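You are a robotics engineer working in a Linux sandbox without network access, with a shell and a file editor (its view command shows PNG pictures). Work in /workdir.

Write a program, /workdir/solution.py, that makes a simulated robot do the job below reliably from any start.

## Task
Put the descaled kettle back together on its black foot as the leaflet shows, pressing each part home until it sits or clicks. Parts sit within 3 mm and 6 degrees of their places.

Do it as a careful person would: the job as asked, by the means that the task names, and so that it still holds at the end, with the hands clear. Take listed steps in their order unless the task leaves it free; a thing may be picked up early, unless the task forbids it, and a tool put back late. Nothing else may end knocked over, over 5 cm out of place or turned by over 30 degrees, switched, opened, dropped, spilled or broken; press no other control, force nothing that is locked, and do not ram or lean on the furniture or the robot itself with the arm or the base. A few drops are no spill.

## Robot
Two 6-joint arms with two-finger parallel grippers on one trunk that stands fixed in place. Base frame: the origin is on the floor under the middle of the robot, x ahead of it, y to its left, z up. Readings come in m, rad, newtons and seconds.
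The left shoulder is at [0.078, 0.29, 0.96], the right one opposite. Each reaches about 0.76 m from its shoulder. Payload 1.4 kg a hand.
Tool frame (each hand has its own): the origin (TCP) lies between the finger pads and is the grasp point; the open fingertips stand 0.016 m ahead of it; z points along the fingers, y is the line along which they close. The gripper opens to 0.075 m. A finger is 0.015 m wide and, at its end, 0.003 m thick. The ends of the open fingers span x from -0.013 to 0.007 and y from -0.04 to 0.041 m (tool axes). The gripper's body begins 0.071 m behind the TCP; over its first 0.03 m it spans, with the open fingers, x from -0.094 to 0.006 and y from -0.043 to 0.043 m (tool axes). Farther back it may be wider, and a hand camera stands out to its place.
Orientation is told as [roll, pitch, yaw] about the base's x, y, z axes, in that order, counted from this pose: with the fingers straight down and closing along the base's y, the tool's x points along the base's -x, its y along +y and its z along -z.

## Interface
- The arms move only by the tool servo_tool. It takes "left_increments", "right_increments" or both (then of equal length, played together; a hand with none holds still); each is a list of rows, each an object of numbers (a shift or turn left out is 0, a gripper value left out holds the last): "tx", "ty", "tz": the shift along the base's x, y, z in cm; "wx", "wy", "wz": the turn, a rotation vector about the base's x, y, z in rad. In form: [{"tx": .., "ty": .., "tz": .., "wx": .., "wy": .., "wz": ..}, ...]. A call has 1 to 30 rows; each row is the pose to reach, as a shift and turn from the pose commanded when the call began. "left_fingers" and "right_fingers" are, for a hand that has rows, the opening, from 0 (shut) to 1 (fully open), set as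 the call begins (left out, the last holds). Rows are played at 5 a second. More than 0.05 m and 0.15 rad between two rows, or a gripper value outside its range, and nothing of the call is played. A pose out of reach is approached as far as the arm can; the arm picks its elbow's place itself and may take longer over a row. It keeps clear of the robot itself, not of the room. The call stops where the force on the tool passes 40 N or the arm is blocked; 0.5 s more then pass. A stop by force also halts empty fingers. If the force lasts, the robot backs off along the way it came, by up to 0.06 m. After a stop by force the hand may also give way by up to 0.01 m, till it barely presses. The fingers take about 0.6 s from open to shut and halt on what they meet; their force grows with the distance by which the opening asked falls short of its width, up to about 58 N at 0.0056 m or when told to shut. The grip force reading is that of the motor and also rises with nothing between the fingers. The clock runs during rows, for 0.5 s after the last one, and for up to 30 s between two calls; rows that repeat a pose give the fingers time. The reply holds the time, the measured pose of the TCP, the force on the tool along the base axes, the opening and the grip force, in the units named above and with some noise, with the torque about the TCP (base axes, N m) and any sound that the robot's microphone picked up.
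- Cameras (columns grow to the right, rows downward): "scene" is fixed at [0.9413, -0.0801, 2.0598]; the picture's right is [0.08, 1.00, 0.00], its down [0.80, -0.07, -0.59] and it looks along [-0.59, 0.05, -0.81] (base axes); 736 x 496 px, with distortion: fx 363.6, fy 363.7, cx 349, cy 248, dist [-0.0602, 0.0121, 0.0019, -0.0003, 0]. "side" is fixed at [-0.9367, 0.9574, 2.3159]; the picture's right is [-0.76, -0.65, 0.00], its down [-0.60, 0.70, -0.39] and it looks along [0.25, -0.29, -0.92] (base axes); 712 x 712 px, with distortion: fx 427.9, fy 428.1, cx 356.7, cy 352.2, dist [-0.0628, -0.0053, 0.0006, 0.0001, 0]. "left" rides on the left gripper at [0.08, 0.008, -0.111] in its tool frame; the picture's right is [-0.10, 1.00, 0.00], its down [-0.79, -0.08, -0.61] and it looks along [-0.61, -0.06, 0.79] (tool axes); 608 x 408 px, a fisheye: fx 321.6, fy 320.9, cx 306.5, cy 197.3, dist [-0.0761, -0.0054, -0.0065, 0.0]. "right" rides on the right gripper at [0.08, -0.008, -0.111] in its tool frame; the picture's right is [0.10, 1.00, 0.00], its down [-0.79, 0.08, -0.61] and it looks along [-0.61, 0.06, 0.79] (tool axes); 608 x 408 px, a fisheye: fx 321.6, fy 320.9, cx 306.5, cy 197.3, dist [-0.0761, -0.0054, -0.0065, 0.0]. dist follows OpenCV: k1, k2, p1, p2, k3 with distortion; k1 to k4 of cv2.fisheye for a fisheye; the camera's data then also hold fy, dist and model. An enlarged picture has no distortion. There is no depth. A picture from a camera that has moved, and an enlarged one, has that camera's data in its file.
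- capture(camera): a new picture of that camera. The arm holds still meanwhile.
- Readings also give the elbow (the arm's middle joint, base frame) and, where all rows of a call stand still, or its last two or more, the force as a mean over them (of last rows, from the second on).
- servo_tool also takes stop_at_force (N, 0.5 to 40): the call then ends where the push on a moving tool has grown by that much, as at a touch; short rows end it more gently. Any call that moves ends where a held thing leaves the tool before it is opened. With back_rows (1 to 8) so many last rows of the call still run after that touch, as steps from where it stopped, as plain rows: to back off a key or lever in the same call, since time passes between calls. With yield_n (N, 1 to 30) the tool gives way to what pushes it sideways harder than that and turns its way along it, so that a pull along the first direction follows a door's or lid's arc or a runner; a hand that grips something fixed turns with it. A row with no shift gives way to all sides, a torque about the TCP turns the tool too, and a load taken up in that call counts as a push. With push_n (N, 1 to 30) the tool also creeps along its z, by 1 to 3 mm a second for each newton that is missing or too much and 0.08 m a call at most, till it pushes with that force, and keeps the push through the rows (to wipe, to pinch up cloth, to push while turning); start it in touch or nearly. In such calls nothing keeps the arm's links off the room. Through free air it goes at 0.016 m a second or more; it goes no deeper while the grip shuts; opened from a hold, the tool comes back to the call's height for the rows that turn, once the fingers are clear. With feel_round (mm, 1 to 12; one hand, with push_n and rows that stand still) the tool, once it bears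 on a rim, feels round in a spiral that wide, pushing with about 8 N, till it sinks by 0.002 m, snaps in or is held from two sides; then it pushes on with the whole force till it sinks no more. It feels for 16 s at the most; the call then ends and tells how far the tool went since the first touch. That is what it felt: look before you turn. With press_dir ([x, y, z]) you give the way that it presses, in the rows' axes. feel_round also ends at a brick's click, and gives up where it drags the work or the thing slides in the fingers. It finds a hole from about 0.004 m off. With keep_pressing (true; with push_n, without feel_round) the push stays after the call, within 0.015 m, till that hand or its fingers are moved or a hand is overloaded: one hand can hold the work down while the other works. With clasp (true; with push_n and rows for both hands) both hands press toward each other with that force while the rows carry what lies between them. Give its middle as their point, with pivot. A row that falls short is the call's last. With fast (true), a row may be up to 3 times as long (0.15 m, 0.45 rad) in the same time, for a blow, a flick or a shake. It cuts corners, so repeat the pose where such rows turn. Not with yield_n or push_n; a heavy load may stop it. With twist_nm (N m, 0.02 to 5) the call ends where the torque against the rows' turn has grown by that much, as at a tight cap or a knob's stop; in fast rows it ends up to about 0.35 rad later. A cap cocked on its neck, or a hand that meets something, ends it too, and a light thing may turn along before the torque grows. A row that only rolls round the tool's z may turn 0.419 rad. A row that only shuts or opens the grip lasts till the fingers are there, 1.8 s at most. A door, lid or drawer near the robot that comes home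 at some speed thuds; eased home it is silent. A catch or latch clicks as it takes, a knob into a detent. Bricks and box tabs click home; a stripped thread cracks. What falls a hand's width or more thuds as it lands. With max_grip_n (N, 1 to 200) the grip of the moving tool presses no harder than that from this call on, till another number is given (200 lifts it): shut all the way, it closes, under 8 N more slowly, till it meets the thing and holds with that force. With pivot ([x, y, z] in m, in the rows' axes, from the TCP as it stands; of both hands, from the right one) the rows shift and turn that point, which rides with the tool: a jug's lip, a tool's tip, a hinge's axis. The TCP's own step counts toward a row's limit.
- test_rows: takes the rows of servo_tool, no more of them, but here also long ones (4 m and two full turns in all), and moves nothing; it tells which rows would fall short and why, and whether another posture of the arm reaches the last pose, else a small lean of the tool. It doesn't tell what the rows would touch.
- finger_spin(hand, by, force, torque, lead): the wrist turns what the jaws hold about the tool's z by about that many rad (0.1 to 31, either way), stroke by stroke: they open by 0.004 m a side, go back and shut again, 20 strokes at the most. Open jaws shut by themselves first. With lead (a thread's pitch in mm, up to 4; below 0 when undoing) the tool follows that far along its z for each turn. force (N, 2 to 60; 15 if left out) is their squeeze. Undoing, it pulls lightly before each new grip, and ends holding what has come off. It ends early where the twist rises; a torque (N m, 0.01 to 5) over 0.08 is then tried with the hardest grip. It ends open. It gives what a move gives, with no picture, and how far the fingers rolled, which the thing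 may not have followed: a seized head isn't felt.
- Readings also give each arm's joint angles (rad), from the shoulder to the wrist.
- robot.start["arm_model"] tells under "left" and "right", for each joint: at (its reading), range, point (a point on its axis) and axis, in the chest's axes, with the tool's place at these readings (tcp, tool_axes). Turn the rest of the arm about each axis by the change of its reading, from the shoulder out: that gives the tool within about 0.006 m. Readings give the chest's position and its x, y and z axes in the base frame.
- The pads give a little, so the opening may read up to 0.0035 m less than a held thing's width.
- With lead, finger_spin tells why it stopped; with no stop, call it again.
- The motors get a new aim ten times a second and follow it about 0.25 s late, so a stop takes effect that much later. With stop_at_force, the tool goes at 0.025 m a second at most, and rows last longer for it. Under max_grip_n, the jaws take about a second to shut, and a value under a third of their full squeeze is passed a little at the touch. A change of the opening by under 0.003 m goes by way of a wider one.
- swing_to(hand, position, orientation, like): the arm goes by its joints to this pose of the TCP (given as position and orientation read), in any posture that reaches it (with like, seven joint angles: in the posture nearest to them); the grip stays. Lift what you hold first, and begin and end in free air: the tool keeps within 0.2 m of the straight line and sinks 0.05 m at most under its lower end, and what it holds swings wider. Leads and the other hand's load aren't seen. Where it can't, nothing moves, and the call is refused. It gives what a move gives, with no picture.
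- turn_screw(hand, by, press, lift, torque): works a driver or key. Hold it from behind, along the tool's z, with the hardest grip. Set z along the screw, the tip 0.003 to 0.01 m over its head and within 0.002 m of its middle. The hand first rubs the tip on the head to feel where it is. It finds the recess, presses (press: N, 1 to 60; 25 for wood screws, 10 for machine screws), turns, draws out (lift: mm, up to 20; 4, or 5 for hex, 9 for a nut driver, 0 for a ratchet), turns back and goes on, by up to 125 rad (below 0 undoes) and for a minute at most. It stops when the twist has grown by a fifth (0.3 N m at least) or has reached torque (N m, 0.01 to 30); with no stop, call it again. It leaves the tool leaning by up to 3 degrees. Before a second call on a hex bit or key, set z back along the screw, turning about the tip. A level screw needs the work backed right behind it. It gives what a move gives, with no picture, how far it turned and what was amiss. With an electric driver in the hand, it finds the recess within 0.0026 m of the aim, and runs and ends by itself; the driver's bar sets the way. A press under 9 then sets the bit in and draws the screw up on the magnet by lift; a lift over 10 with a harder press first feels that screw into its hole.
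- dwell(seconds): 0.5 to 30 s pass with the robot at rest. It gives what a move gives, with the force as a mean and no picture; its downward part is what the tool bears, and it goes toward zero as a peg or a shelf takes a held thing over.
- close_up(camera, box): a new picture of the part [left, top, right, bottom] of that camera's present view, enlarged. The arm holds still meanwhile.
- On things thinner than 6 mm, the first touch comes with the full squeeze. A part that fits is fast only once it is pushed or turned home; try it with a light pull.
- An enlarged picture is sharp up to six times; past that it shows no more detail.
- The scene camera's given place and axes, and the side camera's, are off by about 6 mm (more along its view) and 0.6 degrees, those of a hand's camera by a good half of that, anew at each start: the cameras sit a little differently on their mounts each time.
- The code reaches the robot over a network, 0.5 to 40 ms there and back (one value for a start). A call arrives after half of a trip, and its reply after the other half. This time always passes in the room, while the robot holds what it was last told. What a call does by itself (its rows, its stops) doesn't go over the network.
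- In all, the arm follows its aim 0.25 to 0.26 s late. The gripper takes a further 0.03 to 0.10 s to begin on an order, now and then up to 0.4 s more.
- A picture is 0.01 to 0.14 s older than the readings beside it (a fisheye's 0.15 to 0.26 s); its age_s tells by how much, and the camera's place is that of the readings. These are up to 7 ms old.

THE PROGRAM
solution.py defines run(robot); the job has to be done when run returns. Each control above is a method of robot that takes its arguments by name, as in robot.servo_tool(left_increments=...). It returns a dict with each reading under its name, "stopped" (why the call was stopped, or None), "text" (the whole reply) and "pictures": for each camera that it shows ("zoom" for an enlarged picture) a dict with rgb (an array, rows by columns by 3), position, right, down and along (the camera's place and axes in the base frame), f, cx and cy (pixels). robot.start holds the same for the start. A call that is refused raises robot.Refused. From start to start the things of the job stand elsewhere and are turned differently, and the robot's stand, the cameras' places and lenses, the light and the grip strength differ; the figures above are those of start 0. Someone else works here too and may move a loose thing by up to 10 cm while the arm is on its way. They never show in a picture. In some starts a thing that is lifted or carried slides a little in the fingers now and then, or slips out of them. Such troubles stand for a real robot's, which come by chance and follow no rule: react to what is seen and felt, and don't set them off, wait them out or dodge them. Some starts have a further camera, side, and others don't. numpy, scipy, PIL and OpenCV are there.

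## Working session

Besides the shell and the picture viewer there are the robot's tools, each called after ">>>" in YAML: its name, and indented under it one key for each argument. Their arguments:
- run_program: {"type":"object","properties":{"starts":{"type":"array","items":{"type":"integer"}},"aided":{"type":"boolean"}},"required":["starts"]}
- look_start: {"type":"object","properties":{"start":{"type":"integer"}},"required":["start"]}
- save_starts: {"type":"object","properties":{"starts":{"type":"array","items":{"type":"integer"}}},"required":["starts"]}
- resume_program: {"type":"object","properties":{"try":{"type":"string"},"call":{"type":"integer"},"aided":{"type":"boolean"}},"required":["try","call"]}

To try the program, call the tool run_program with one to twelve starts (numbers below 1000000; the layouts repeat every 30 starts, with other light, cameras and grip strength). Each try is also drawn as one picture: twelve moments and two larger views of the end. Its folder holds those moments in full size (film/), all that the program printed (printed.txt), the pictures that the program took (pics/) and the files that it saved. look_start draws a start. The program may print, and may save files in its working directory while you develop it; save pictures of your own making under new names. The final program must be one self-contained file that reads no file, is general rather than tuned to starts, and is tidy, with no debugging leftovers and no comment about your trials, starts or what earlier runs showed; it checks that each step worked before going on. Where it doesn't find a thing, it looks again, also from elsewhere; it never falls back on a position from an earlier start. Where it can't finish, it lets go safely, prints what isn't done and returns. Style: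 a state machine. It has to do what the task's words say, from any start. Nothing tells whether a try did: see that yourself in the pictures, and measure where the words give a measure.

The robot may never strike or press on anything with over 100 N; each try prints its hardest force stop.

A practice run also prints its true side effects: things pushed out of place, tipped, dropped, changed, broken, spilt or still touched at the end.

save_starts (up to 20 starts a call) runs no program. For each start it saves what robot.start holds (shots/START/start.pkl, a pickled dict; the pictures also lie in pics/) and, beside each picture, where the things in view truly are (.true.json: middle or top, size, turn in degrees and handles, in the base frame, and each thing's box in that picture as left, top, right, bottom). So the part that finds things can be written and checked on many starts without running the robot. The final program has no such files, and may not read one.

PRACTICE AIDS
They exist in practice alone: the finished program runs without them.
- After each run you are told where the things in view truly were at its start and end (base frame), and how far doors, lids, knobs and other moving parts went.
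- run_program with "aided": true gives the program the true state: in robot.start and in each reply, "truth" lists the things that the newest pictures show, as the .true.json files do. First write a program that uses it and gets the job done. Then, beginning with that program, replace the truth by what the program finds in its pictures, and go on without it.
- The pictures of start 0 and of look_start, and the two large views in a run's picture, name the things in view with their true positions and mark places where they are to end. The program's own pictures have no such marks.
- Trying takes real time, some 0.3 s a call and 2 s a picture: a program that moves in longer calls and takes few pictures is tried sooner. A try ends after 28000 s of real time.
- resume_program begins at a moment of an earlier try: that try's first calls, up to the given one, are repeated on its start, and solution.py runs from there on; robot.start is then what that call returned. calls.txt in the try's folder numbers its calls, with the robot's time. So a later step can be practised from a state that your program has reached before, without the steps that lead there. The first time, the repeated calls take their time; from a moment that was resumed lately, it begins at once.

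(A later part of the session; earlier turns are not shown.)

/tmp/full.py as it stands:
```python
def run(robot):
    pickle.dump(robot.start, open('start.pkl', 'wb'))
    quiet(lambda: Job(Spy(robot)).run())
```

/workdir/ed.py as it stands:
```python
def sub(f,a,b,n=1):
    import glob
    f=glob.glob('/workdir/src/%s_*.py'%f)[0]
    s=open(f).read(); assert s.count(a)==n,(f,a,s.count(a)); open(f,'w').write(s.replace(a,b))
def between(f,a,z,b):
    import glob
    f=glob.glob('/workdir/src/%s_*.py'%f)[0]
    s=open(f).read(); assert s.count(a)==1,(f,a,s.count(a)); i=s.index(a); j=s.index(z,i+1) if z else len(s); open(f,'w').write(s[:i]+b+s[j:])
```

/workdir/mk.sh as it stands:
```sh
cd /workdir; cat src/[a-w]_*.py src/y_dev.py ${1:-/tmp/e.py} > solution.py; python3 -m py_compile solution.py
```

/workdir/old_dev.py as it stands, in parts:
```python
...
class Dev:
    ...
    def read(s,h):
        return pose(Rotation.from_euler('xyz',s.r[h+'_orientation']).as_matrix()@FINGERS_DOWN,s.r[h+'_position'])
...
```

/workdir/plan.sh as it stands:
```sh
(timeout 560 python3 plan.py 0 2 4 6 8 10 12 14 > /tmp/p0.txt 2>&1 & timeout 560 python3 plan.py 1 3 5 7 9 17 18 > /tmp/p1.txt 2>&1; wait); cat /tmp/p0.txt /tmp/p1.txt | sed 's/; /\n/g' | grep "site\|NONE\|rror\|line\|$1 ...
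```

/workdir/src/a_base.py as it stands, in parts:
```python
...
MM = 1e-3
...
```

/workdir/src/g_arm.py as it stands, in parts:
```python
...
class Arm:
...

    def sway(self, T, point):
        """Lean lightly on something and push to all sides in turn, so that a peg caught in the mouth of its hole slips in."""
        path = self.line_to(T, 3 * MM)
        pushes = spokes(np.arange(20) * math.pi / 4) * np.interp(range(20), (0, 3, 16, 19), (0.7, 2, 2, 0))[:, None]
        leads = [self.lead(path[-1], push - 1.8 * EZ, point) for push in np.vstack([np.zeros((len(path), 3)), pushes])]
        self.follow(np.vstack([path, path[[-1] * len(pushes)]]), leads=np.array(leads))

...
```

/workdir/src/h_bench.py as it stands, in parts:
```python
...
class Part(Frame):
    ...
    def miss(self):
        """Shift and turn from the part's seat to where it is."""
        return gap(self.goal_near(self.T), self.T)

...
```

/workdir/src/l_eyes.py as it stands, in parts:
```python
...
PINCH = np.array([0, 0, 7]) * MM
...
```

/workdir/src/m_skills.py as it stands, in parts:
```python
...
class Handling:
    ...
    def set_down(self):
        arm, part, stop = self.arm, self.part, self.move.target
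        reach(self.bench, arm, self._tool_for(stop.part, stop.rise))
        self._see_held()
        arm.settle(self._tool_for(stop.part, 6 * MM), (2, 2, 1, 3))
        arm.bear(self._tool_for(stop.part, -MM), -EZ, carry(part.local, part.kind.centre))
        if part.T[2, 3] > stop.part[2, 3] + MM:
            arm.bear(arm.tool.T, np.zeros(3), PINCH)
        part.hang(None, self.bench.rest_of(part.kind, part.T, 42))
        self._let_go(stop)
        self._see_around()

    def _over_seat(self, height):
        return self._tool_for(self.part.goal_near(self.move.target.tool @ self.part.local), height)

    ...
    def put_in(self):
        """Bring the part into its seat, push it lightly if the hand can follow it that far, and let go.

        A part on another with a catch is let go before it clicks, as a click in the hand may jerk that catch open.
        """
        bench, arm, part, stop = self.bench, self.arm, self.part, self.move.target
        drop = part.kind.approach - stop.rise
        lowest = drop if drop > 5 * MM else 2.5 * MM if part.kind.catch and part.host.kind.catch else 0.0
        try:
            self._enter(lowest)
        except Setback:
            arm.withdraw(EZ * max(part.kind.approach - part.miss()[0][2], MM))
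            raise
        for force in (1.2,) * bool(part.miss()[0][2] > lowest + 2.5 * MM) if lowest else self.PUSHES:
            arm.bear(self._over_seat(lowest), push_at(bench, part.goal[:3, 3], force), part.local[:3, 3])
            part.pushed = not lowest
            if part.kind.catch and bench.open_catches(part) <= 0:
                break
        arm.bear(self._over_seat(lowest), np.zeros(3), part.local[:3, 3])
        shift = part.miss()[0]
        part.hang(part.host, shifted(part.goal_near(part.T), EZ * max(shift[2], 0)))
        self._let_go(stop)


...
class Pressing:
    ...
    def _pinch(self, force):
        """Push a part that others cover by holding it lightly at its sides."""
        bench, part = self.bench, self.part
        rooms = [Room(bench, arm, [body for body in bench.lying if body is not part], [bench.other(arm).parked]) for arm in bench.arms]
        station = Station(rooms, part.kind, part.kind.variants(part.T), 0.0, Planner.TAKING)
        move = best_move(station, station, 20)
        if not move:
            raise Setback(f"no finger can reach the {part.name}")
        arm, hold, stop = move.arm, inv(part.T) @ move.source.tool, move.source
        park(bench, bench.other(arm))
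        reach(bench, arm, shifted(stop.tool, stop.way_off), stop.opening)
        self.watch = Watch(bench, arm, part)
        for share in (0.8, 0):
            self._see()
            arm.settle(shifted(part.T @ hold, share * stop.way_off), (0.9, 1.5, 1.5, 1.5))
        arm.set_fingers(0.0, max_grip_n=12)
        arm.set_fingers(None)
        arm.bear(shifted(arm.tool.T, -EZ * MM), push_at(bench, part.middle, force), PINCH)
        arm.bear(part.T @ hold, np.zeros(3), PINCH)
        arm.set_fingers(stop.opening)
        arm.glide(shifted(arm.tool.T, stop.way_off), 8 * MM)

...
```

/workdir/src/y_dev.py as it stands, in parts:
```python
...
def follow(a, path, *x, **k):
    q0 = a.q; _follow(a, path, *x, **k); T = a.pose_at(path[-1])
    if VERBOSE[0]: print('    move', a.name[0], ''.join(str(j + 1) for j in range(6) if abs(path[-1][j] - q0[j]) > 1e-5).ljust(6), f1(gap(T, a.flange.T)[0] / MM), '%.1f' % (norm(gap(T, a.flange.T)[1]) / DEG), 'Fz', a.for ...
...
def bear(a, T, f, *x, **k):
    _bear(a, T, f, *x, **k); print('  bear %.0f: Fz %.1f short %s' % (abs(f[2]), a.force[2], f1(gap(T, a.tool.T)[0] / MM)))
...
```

```bash
cd /workdir; sed -n 1,215p src/g_*.py
```

```text
# -------------------------------------------------------------------- arms

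def finger_balls():
    """Spheres (x, y, z, radius) that fill one finger; the ones farther back are padded."""
    balls, z = [], 14.5
    while z > -66:
        back, inner, outer = (np.interp(-z, -FINGER[:, 0], FINGER[:, k]) for k in (1, 2, 3))
        radius = (outer - inner) / 2
        back = min(back, -7) if z > -48 else -90
        for x in np.linspace(back + radius, FINGER_FRONT - radius, round((FINGER_FRONT - back) / radius / 1.8)):
            balls.append((x, outer - radius, z, radius + max(0, -z - 10) * 0.06))
        z -= 1.5 * radius
    return np.array(balls) * MM


FINGER_BALLS = finger_balls()
PALM_BALLS = np.array([(x, y, -77, 19) for x in (-77, -55, -33, -11) for y in (-32, -11, 11, 32)]
                      + [(-44, 0, z, 38) for z in (-105, -135, -165, -200)]
                      + [(80, 0, -114, 25), (55, 0, -105, 14), (35, 0, -100, 14), (10, 0, -95, 16)]) * MM


def hand_balls(width):
    finger = FINGER_BALLS + (0, width / 2, 0, 0)
    return np.vstack([finger, finger * (1, -1, 1, 1), PALM_BALLS])


def eased(length, pace):
    """Shares of a way for each row, at no more than a pace: a soft start and a softer end."""
    count = math.ceil(1.75 * length / pace) + 3
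    left = 1 - np.arange(1, count + 1) / count
    return 1 - left ** 3 * (4 - 3 * left)


class Lag:
    """How far each joint stays behind its aim: a steady part, and friction against its last move."""

    FRICTION = np.array([4, 14, 6, 3, 5, 6]) * 1e-3

    def __init__(self):
        self.values = np.column_stack([np.zeros(6), self.FRICTION])
        self.covariance = np.zeros((6, 2, 2))
        self.forget(4)

    def forget(self, amount):
        self.covariance += amount * np.array([np.diag([0.003, 0.07 * friction]) ** 2 for friction in self.FRICTION])

    def expect(self, way):
        return self.values[:, 0] + way * self.values[:, 1]

    def learn(self, way, lag, noise):
        for joint in np.flatnonzero(way):
            row, P = np.array([1, way[joint]]), self.covariance[joint]
            surprise = lag[joint] - row @ self.values[joint]
            P[0, 0] += max(0, abs(surprise) - 3.5 * noise[joint]) ** 2
            gain = P @ row / (row @ P @ row + noise[joint] ** 2)
            self.values[joint] += gain * surprise
            P -= np.outer(gain, row @ P)


class Arm:
    """One arm: where it truly is, and how to move it despite friction and play.

    Joint angles are the true ones unless they are called read.
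    """

    # How far off the arm's base (shift, turn) and its joints' zeros may be.
    DOUBTS = np.r_[np.array([8, 5, 5]) * MM, np.array([0.2, 0.9, 0.1, 0.4, 0.5, 0.6, 2.2, 1.6, 2.2]) * DEG]
    FLEX = np.array([0, 0.045, 0.07, 0.16, 0, 0]) * DEG
    PLAY = 0.16 * DEG
    SLOP = doubt(2, 0.35)
    STIFFNESS = np.array([65, 65, 65, 22, 9, 9.0])
    # Sets of joints with which a small correction can be made, and how unsteady each joint is (m).
    TEAMS = np.array(list(itertools.product((False, True), repeat=6)))[1:]
    UNSTEADY = np.array([0.4, 0.7, 0.6, 0.35, 0.3, 0.15]) * MM

    def __init__(self, robot, name):
        self.robot, self.name, self.heard = robot, name, Counter()
        self.side = 1 if name == "left" else -1
        start = robot.start
        self.chain = Chain(start["arm_model"][name], np.array(start["chest position"]))
        self.errors = np.zeros(len(self.DOUBTS))
        self.aim = self._read_pose(start)
        self.lens, self.white = Lens(start["pictures"][name]), np.full(3, 140)
        self.flange = Frame(np.eye(4))
        self.tool = Frame(np.eye(4), self.flange, self.SLOP)
        self.camera = Frame(inv(self.aim) @ given_pose(start["pictures"][name]), self.tool, doubt(3.5, 0.25))
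        self.fingers = [Frame(np.eye(4), self.tool, shape=finger_shape(side)) for side in (1, -1)]
        self.hand = self.fingers + [Frame(np.eye(4), self.tool, shape=palm_shape())]
        self.read_joints = self.chain.solve(self.aim)[0]
        self.trail, self.lag = np.zeros(6), Lag()
        self.held, self.adrift = None, False
        self.note(start)

    def _call(self, control, **arguments):
        reply = getattr(self.robot, control)(**arguments)
        for sounds in re.findall("heard: (.*)", reply["text"]):
            self.heard.update(re.findall("[a-z]+", sounds))
        return reply

    def _read_pose(self, reply):
        turn = Rotation.from_euler("xyz", reply[self.name + "_orientation"]).as_matrix()
        return pose(turn @ FINGERS_DOWN, reply[self.name + "_position"])

    def base(self, errors):
        return shifted(turned(np.eye(4), errors[3:6], self.chain.points[0]), errors[:3])

    def give(self, q, trail):
        """How far flex and play take each joint beyond its reading."""
        torques = self.chain.sag_torques(q)
        load = np.tanh(torques / 0.1)
        return self.FLEX * torques + self.PLAY * (load + (1 - np.abs(load)) * trail)

    def pose_with(self, joints, errors):
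        """The tool's pose for joint angles that lack only the errors of their zeros."""
        return self.base(errors) @ self.chain.forward(joints + errors[6:])[0]

    def pose_at(self, q):
        return self.pose_with(q - self.errors[6:], self.errors)

    def solve(self, T):
        q, margin = self.chain.solve(inv(self.base(self.errors)) @ T, self.errors[6:])
        return q + self.errors[6:], margin

    def within_limits(self, q):
        return np.clip(q, *(self.chain.limits + self.errors[6:, None] + (0.03, -0.03)).T)

    def displaced(self, q, shift):
        """Joint angles with the tool shifted, and turned no more than its reach demands."""
        T = shifted(self.pose_at(q), shift)
        across = np.cross(unit((T[:3, 3] - self.chain.points[0]) * (1, 1, 0)), EZ)
        pitches = np.array([0, 5, -5, 10, -10, 15, 20, -20, 25, 30, 40, 50, 60, 75]) * DEG
        choices, margins = self.solve(np.array([turned(T, across * pitch) for pitch in pitches]))
        return self.within_limits(choices[np.minimum(margins, 0.06).argmax()]) if norm(shift) else q

    def distance(self, start, end):
        """How long a move by the joints is at its fastest stretch, with turns counted as lengths."""
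        poses = self.pose_at(np.linspace(start, end, 9))
        turns = rotvec(poses[1:, :3, :3] @ np.swapaxes(poses[:-1, :3, :3], 1, 2))
        return 8 * np.linalg.norm([np.diff(poses[:, :3, 3], axis=0), 0.33 * turns], axis=2).max()

    def note(self, reply):
        """Take in the readings of a reply; the tool's pose is read more finely than the joints are."""
        joints = self.chain.solve(self._read_pose(reply))[0]
        step = joints - self.read_joints
        self.trail = np.clip(self.trail - step / self.PLAY, -1, 1)
        self.reply, self.read_joints = reply, joints
        self.q = joints + self.errors[6:] + self.give(joints, self.trail)
        self.flange.local = self.pose_at(self.q)
        kept = math.exp(-norm(step) / 2)
        self.tool.local = blend(np.eye(4), self.tool.local, kept)
        self.tool.covariance = 0.92 * kept ** 2 * (self.tool.covariance - self.SLOP) + self.SLOP
        self.width = reply[self.name + "_gripper_width"]
        self.force = np.array(reply[self.name + "_contact_force"])
        for finger, side in zip(self.fingers, (1, -1)):
            finger.local = upright(y=side * self.width / 2)

    def balls(self, q, extra):
        """Centres and radii of spheres about the arm's links and of extra ones that ride with the tool."""
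        T, points, _ = self.chain.forward(q)
        base = self.base(self.errors)
        shares = np.array([(0, 2, 1, 0, 0, 0), (0, 1, 2, 0, 0, 0), (0, 0, 3, 0, 0, 0), (0, 0, 2.25, 0.75, 0, 0),
                           (0, 0, 1.5, 1.5, 0, 0), (0, 0, 0.75, 2.25, 0, 0), (0, 0, 0, 3, 0, 0), (0, 0, 0, 0, 0, 3)]) / 3
        centres = np.concatenate([carry_each(base @ T, extra[:, :3]), carry(base, shares @ points)], -2)
        return centres, np.r_[extra[:, 3], 0.06, 0.06, 0.06, 0.07, 0.065, 0.06, 0.05, 0.075]

    def _play(self, aims, width=None, **options):
        """Send commanded poses as rows."""
        if width is not None:
            options[self.name + "_fingers"] = float(np.clip(width / WIDEST, 0, 1))
        for first in range(0, len(aims), 30):
            steps = [gap(self.aim, aim) for aim in aims[first:first + 30]]
            rows = [dict(zip(("tx", "ty", "tz", "wx", "wy", "wz"), np.r_[shift * 100, turn].round(5).tolist())) for shift, turn in steps]
            reply = self._call("servo_tool", **{self.name + "_increments": rows}, **options)
            self.note(reply)
            self.aim = aims[first + len(rows) - 1]
            if reply["stopped"] or "out of reach" in reply["text"]:
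                self.aim, self.adrift = self._read_pose(reply), True
            if reply["stopped"]:
                raise Setback(f"the {self.name} arm was stopped: {reply['stopped']}")
            if "meet the other arm" in reply["text"]:
                raise Crowded(f"the {self.name} arm is hindered by the other")

    def lead(self, q, force, point):
        """How far beyond their places the joints must aim to bring a force to bear at a point of the tool."""
        T, points, axes = self.chain.forward(q)
        return np.cross(axes, carry(T, point) - points) @ force / self.STIFFNESS

    def follow(self, path, width=None, leads=None):
        """Go through joint angles, aiming ahead by their lag. Further leads mean that the hand is in touch."""
        aims, way, trail, first = [], np.zeros(6), self.trail, self.read_joints
        for before, q, lead in zip([self.q, *path], path, np.broadcast_to(0.0 if leads is None else leads, np.shape(path))):
            way = np.clip(way + (q - before) / 8e-4, -1, 1)
            trail = np.where(np.abs(way) > 0.6, -np.sign(way), trail)
            read = q - self.errors[6:] - self.give(q - self.errors[6:], trail) + self.lag.expect(way)
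            if self.held:
                lead = lead + self.lead(q, EZ * self.held.kind.weight, carry(self.held.local, self.held.kind.centre))
            aims.append(self.chain.forward(read + lead)[0])
        shift, turn = gap(self.aim, aims[0])
        count = math.ceil(max(norm(shift) / 0.045, norm(turn) / 0.14))
        self._play([blend(self.aim, aims[0], k / count) for k in range(1, count)] + aims + aims[-1:], width)
        moved = self.read_joints - first
        self.lag.forget(0.02 + min(norm(moved), 1))
        if leads is None and not self.adrift:
            noise = np.hypot(0.002, 0.9 * MM * np.linalg.norm(np.linalg.pinv(self.chain.jacobian(self.q, np.zeros(3)))[:, :3], axis=1))
            self.lag.learn(np.where(np.abs(way) > 0.9, way, np.sign(moved) * (np.abs(moved) > 2 * noise)), read - self.read_joints, noise)
        else:
            self.tool.covariance = self.SLOP

    def line_to(self, T, pace):
        """Joint angles that take the tool along a straight line."""
        start, end = self.flange.T, T @ inv(self.tool.local)
        shift, turn = gap(start, end)
        path, margins = self.solve(np.array([blend(start, end, share) for share in eased(max(norm(shift), 0.2 * norm(turn)), pace)]))
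```

```bash
cd /workdir; python3 - <<'E'
import glob,re,collections
R=collections.defaultdict(list)
for f in sorted(glob.glob('runs/02[68]*/log.txt')):
    L=[l for l in open(f).read().split('\n') if 'heard' not in l]
    for i,l in enumerate(L):
        if l.startswith('== PRESS') and L[i-1].startswith('  bear 0'):
            z=lambda s:float(s.split()[-1][:-1])
            prev=next(x for x in L[i-2::-1] if x.startswith(('  bear','  rub')))
            R[l.split('  call')[0].split()[-1]].append('%.0f>%.0f%s'%(z(prev),z(L[i-1]),'r'*prev.startswith('  rub')))
for k,v in R.items(): print(k,' '.join(v).replace('-0','0'))
E
```

```text
block -1>2 -1>-1 -1>2 -5>1r -1>2 3>1 -1>1 -2>-1 0>1 0>0 -1>0 0>-1 0>1 -1>0 -1>1 0>-1 0>1 -1>1 -2>3 -1>0 -2>-1 0>1 -5>3r -1>0 -7>-2r 0>0 0>-1 -1>1 1>0 0>0 -1>0 0>1 -4>0r 0>0 1>1 0>1 -3>2 -1>1 0>1 0>1 0>2
thermostat -1>1 -1>1 -1>1 0>1 0>1 0>2 0>0 1>3 0>1 -1>2 0>2 0>1 0>1 0>1 -1>2 -1>1 0>1 2>3 0>0 0>1 -1>1 1>2 0>1 -1>0 0>1 0>2 -1>1 0>0 0>0 -1>0 0>1 0>0 0>1 0>2 0>1 0>0 1>2 0>1 0>0 0>0
plate 0>0 0>2 -1>2 0>2 -1>0 -1>2 -1>2 0>1 0>0 0>1 -1>1 0>1 -1>1 0>1 0>1 -1>3 0>2 -1>2 0>1 -1>1
ring 0>0 -1>0 0>1 -1>2 0>1 0>1 -1>1 0>0 0>0 -1>0 1>2 -1>1 -1>1 -1>1 -1>1 -1>1 0>2 1>2 -1>1 -1>1
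jug 0>0 0>1 -2>0 0>0 -1>1 0>1 -2>1 0>1 0>0 -1>1 0>1 0>1 0>2 -1>1 0>1 1>1 -1>0 -1>0 0>1 0>1
pipe -1>0 -1>0 -1>0 -2>0 -1>2 -1>0 -2>1 -1>1 -1>1 -1>2 -1>1 -1>2 -2>0 -2>1 0>0 -1>1 -1>1 -2>1 -1>1 -2>1
filter 0>0 1>0 -2>0 -1>1 1>1 -2>1 0>1 -2>1 -2>1 0>1 0>0 2>2 -3>2 1>1 -1>-1 -1>0 -2>1 -2>1 -2>-1 -1>1
gauge -1>2 -1>1 -2>2 -3>0 -2>2 -1>0 -2>0 -2>0 -2>0 -1>0 -3>2 -1>1 -1>1 -2>0 -1>0 -1>0 -2>1 -2>0 -1>0 -2>0
handle -1>1 0>0 1>0 -1>0 -6>-1r 1>0 1>0 -1>2 0>0 1>2 1>0 -2>0 1>0 -1>0 0>1 0>0 -4>1r -1>0 0>1 -7>0r
cap 2>1 0>1 2>0 2>0 2>0 0>0 3>3 1>1 -6>0r 0>0 -1>-1 -5>8r 1>1 0>3 0>3 0>1 2>1 2>1 0>0 2>1 2>1
lens 1>2 2>2 -1>3r 0>0 3>3 0>0 4>4 2>3 -4>1r 0>0 2>2 2>1 1>0 1>-1 1>1 2>2 -2>1r -3>2r 1>0
lid 2>1 -3>0r 0>0 1>2 -1>0 0>0 -3>0r -4>2r -1>0 -3>1r -3>1r -4>1r -3>1r 0>1 0>-1 1>-1 -3>1r -1>1 -1>-1
knob -2>-1 -2>2 -6>0r -2>-1 -7>2r -2>1 -9>2r -2>0 -1>-1 -2>0 -3>0 -2>2 -2>-2 -3>-2 -1>1 -1>1 -2>0 0>0 -7>1r
```

```bash
cd /workdir; PYTHONPATH=. python3 - <<'E'
from ed import *
sub('g','''    def sway(self, T, point):
''','''    def relax(self):
        """Stop pushing, and stay."""
        self.follow(np.array([self.q] * 2), leads=0.0)

    def sway(self, T, point):
''')
sub('m','''            arm.bear(arm.tool.T, np.zeros(3), PINCH)
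''','''            arm.relax()
''')
sub('m','''        arm.bear(part.T @ hold, np.zeros(3), PINCH)
''','''        arm.relax()
''')
sub('m','''        for force in (1.2,) * bool(part.miss()[0][2] > lowest + 2.5 * MM) if lowest else self.PUSHES:
''','''        to_go = part.miss()[0][2] - lowest
        for force in [1.2 * (to_go > 2.5 * MM)] * bool(to_go > MM or lowest == drop) if lowest else self.PUSHES:
''')
sub('m','''        arm.bear(self._over_seat(lowest), np.zeros(3), part.local[:3, 3])
        shift = part.miss()[0]
''','''        arm.relax()
        shift = part.miss()[0]
''')
E
grep -n "drops" src/f_*.py | cut -c1-200; time sh plan.sh '>'
```

```text
133:    pinches: where it can be held; spots: where it can be pressed; drops: mm above its seat
143:    def __init__(self, shape, paint, turns, entry, pinches, spots, drops=(0, 2, 4), steepest=180, pads=PADS, usual=np.s_[:1],
148:        self.spots, self.drops = np.array(spots, float) * MM, np.array(drops) * MM
250:                     [(0, 0, 70)], drops=(0, 8, 15), approach=91, reversible=True),
254:                        Pinch((0, 12, 15), EX, 4, 1), Pinch((0, -12, 15), EX, 4, 1)], [(3, 0, 50)], drops=(0, 12, 22),
0 site [ 0.4 -0.02] 68;plate>[0.6 0.35]/0(2.9 0s) l0.6[27/7 27/7];filter>[ 0.4 -0.56]/67(4.4 4s) r0.3[9/7 10/7] ;site 19s 251MB
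2 site [ 0.4 -0.01] 69;filter>[ 0.51 -0.29]/67(4.3 5s) r0.2[3/7 3/7];switch>[0.39 0.32]/0(4.4 31s) l0.5[21/7 20/7];handle>[0.4 0.15]/89(5.6 2s) l1.2[6/7 1/7][0. 9.5];site 73s 263MB
4 site [ 0.38 -0.02] 68;plate>[0.42 0.2 ]/0(2.0 0s) l0.2[0/7 0/7];knob>[0.33 0.44]/0(2.9 2s) l0.4[1/7 0/7];handle>[ 0.32 -0.1 ]/89(5.3 3s) r0.7[2/7 1/7][-1. 8.] ;site 18s 263MB
6 site [ 0.38 -0.02] 68;thermostat>[ 0.4 -0.13]/0(3.0 3s) r0.2[1/7 0/7];plate>[0.43 0.23]/0(2.0 0s) l0.2[0/7 0/7];block>[0.35 0.11]/90(10.3 4s) r3.0[27/7 63/7];thermostat>[ 0.4 -0.13]/73(6.2 12s) r1.1[10/7 7/7];site 56s 277MB
8 site [ 0.38 -0.06] 61;plate>[0.42 0.18]/0(2.2 1s) l0.3[1/7 10/7];handle>[0.4 0.07]/89(9.3 4s) r1.8[28/7 28/7][0. 9.5];handle>[0.4 0.21]/89(5.5 3s) l0.7[1/7 1/7][-1. 8.] ;site 23s 277MB
10 site [ 0.38 -0.02] 68;block>[ 0.46 -0.49]/0(3.2 3s) r0.8[10/7 10/7];handle>[0.38 0.16]/89(6.6 3s) r1.7[9/7 9/7][-1. 8.];switch>[ 0.25 -0.07]/0(7.6 6s) r0.5[19/7 20/7];switch>[0.34 0.18]/0(4.6 3s) l0.3[10/7 10/7] ;site 62s 277MB
12 site [ 0.4 -0.02] 68;thermostat>[ 0.37 -0.54]/0(3.0 4s) r0.2[1/7 0/7];filter>[ 0.43 -0.09]/67(5.2 4s) r0.6[28/7 29/7];block>[ 0.49 -0.53]/180(12.7 5s) r0.9[0/7 0/7];block>[0.35 0.14]/90(10.2 4s) r3.1[27/7 63/7];thermostat>[ 0.35 -0.5 ]/73(5.9 10s) r0.8[10/7 7/7] ;site 43s 278MB
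14 site [ 0.38 -0.02] 68;filter>[ 0.29 -0.15]/67(4.3 4s) r0.2[14/7 13/7];handle>[ 0.51 -0.04]/89(10.5 5s) r2.9[23/7 28/7][-5. 8.];handle>[0.39 0.29]/89(5.8 4s) l1.1[9/7 9/7][-1. 8.];knob>[0.28 0.2 ]/90(7.6 6s) r2.9[38/7 52/7] ;site 31s 278MB
1 site [ 0.4 -0.02] 68;plate>[0.52 0.21]/0(2.2 0s) l0.3[6/7 0/7];filter>[ 0.43 -0.57]/67(4.5 4s) r0.4[4/7 4/7];handle>[ 0.37 -0.56]/89(9.0 3s) r1.8[21/7 21/7][0. 9.5];handle>[ 0.38 -0.58]/89(5.4 3s) r0.7[1/7 1/7][-1. 8.];site 31s 267MB
3 site [ 0.38 -0.03] 66;switch>[0.46 0.24]/0(4.1 3s) l0.4[9/7 10/7];handle>[ 0.49 -0.35]/89(5.1 15s) r0.5[2/7 1/7][-1. 6.];filter>[ 0.38 -0.12]/67(5.4 4s) r1.1[33/7 34/7] ;site 35s 279MB
5 site [ 0.4 -0.05] 63;plate>[0.49 0.15]/0(2.2 0s) l0.3[0/7 0/7];limescale filter NONE at [ 0.6 -0.13 0.74] up [-0.91 -0.04 0.4 ] 7s;handle>[ 0.36 -0.19]/89(9.4 4s) l2.7[41/7 46/7][0. 9.5];handle>[ 0.43 -0.15]/89(5.0 3s) r0.6[1/7 1/7][-1. 6.];site 36s 279MB
7 site [ 0.4 -0.02] 68;plate>[ 0.57 -0.4 ]/0(2.9 0s) r0.6[22/7 20/7];block>[ 0.43 -0.11]/90(11.1 6s) r3.8[49/7 45/7];jug>[0.48 0.21]/0(3.4 1s) l1.3[45/7 45/7];handle>[0.4 0.17]/89(9.9 4s) r2.6[34/7 34/7][0. 9.5];handle>[0.46 0.28]/89(5.6 3s) l0.5[1/7 1/7][-1. 6.] ;site 45s 280MB
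9 site [ 0.38 -0.02] 68;filter>[ 0.37 -0.56]/67(4.3 3s) r0.2[4/7 3/7];handle>[ 0.61 -0.42]/89(5.1 3s) r0.8[9/7 9/7][-1. 8.] ;site 23s 280MB
17 site [ 0.38 -0.02] 68;filter>[ 0.5 -0.57]/67(4.6 5s) r0.4[10/7 10/7];handle>[ 0.49 -0.52]/89(5.1 3s) r0.9[9/7 9/7][-1. 8.] ;site 23s 284MB
18 site [ 0.38 -0.03] 66;filter>[ 0.26 -0.06]/67(5.5 18s) l1.1[14/7 13/7];block>[0.31 0.19]/90(9.7 3s) r2.6[32/7 57/7];jug>[0.33 0.32]/0(2.7 1s) l0.7[27/7 33/7] ;site 39s 284MB;
real	5m26.133s
user	9m15.218s
sys	0m1.055s
```

```bash
cd /workdir; cp -r src bak/src_run29; sh mk.sh full.py; cat full.py; python3 -c "import ast;ast.parse(open('solution.py').read())"
```

```text
def run(robot):
    pickle.dump(robot.start, open('start.pkl', 'wb')); LIMIT[0] = 2700
    quiet(lambda: Job(Spy(robot)).run())
```

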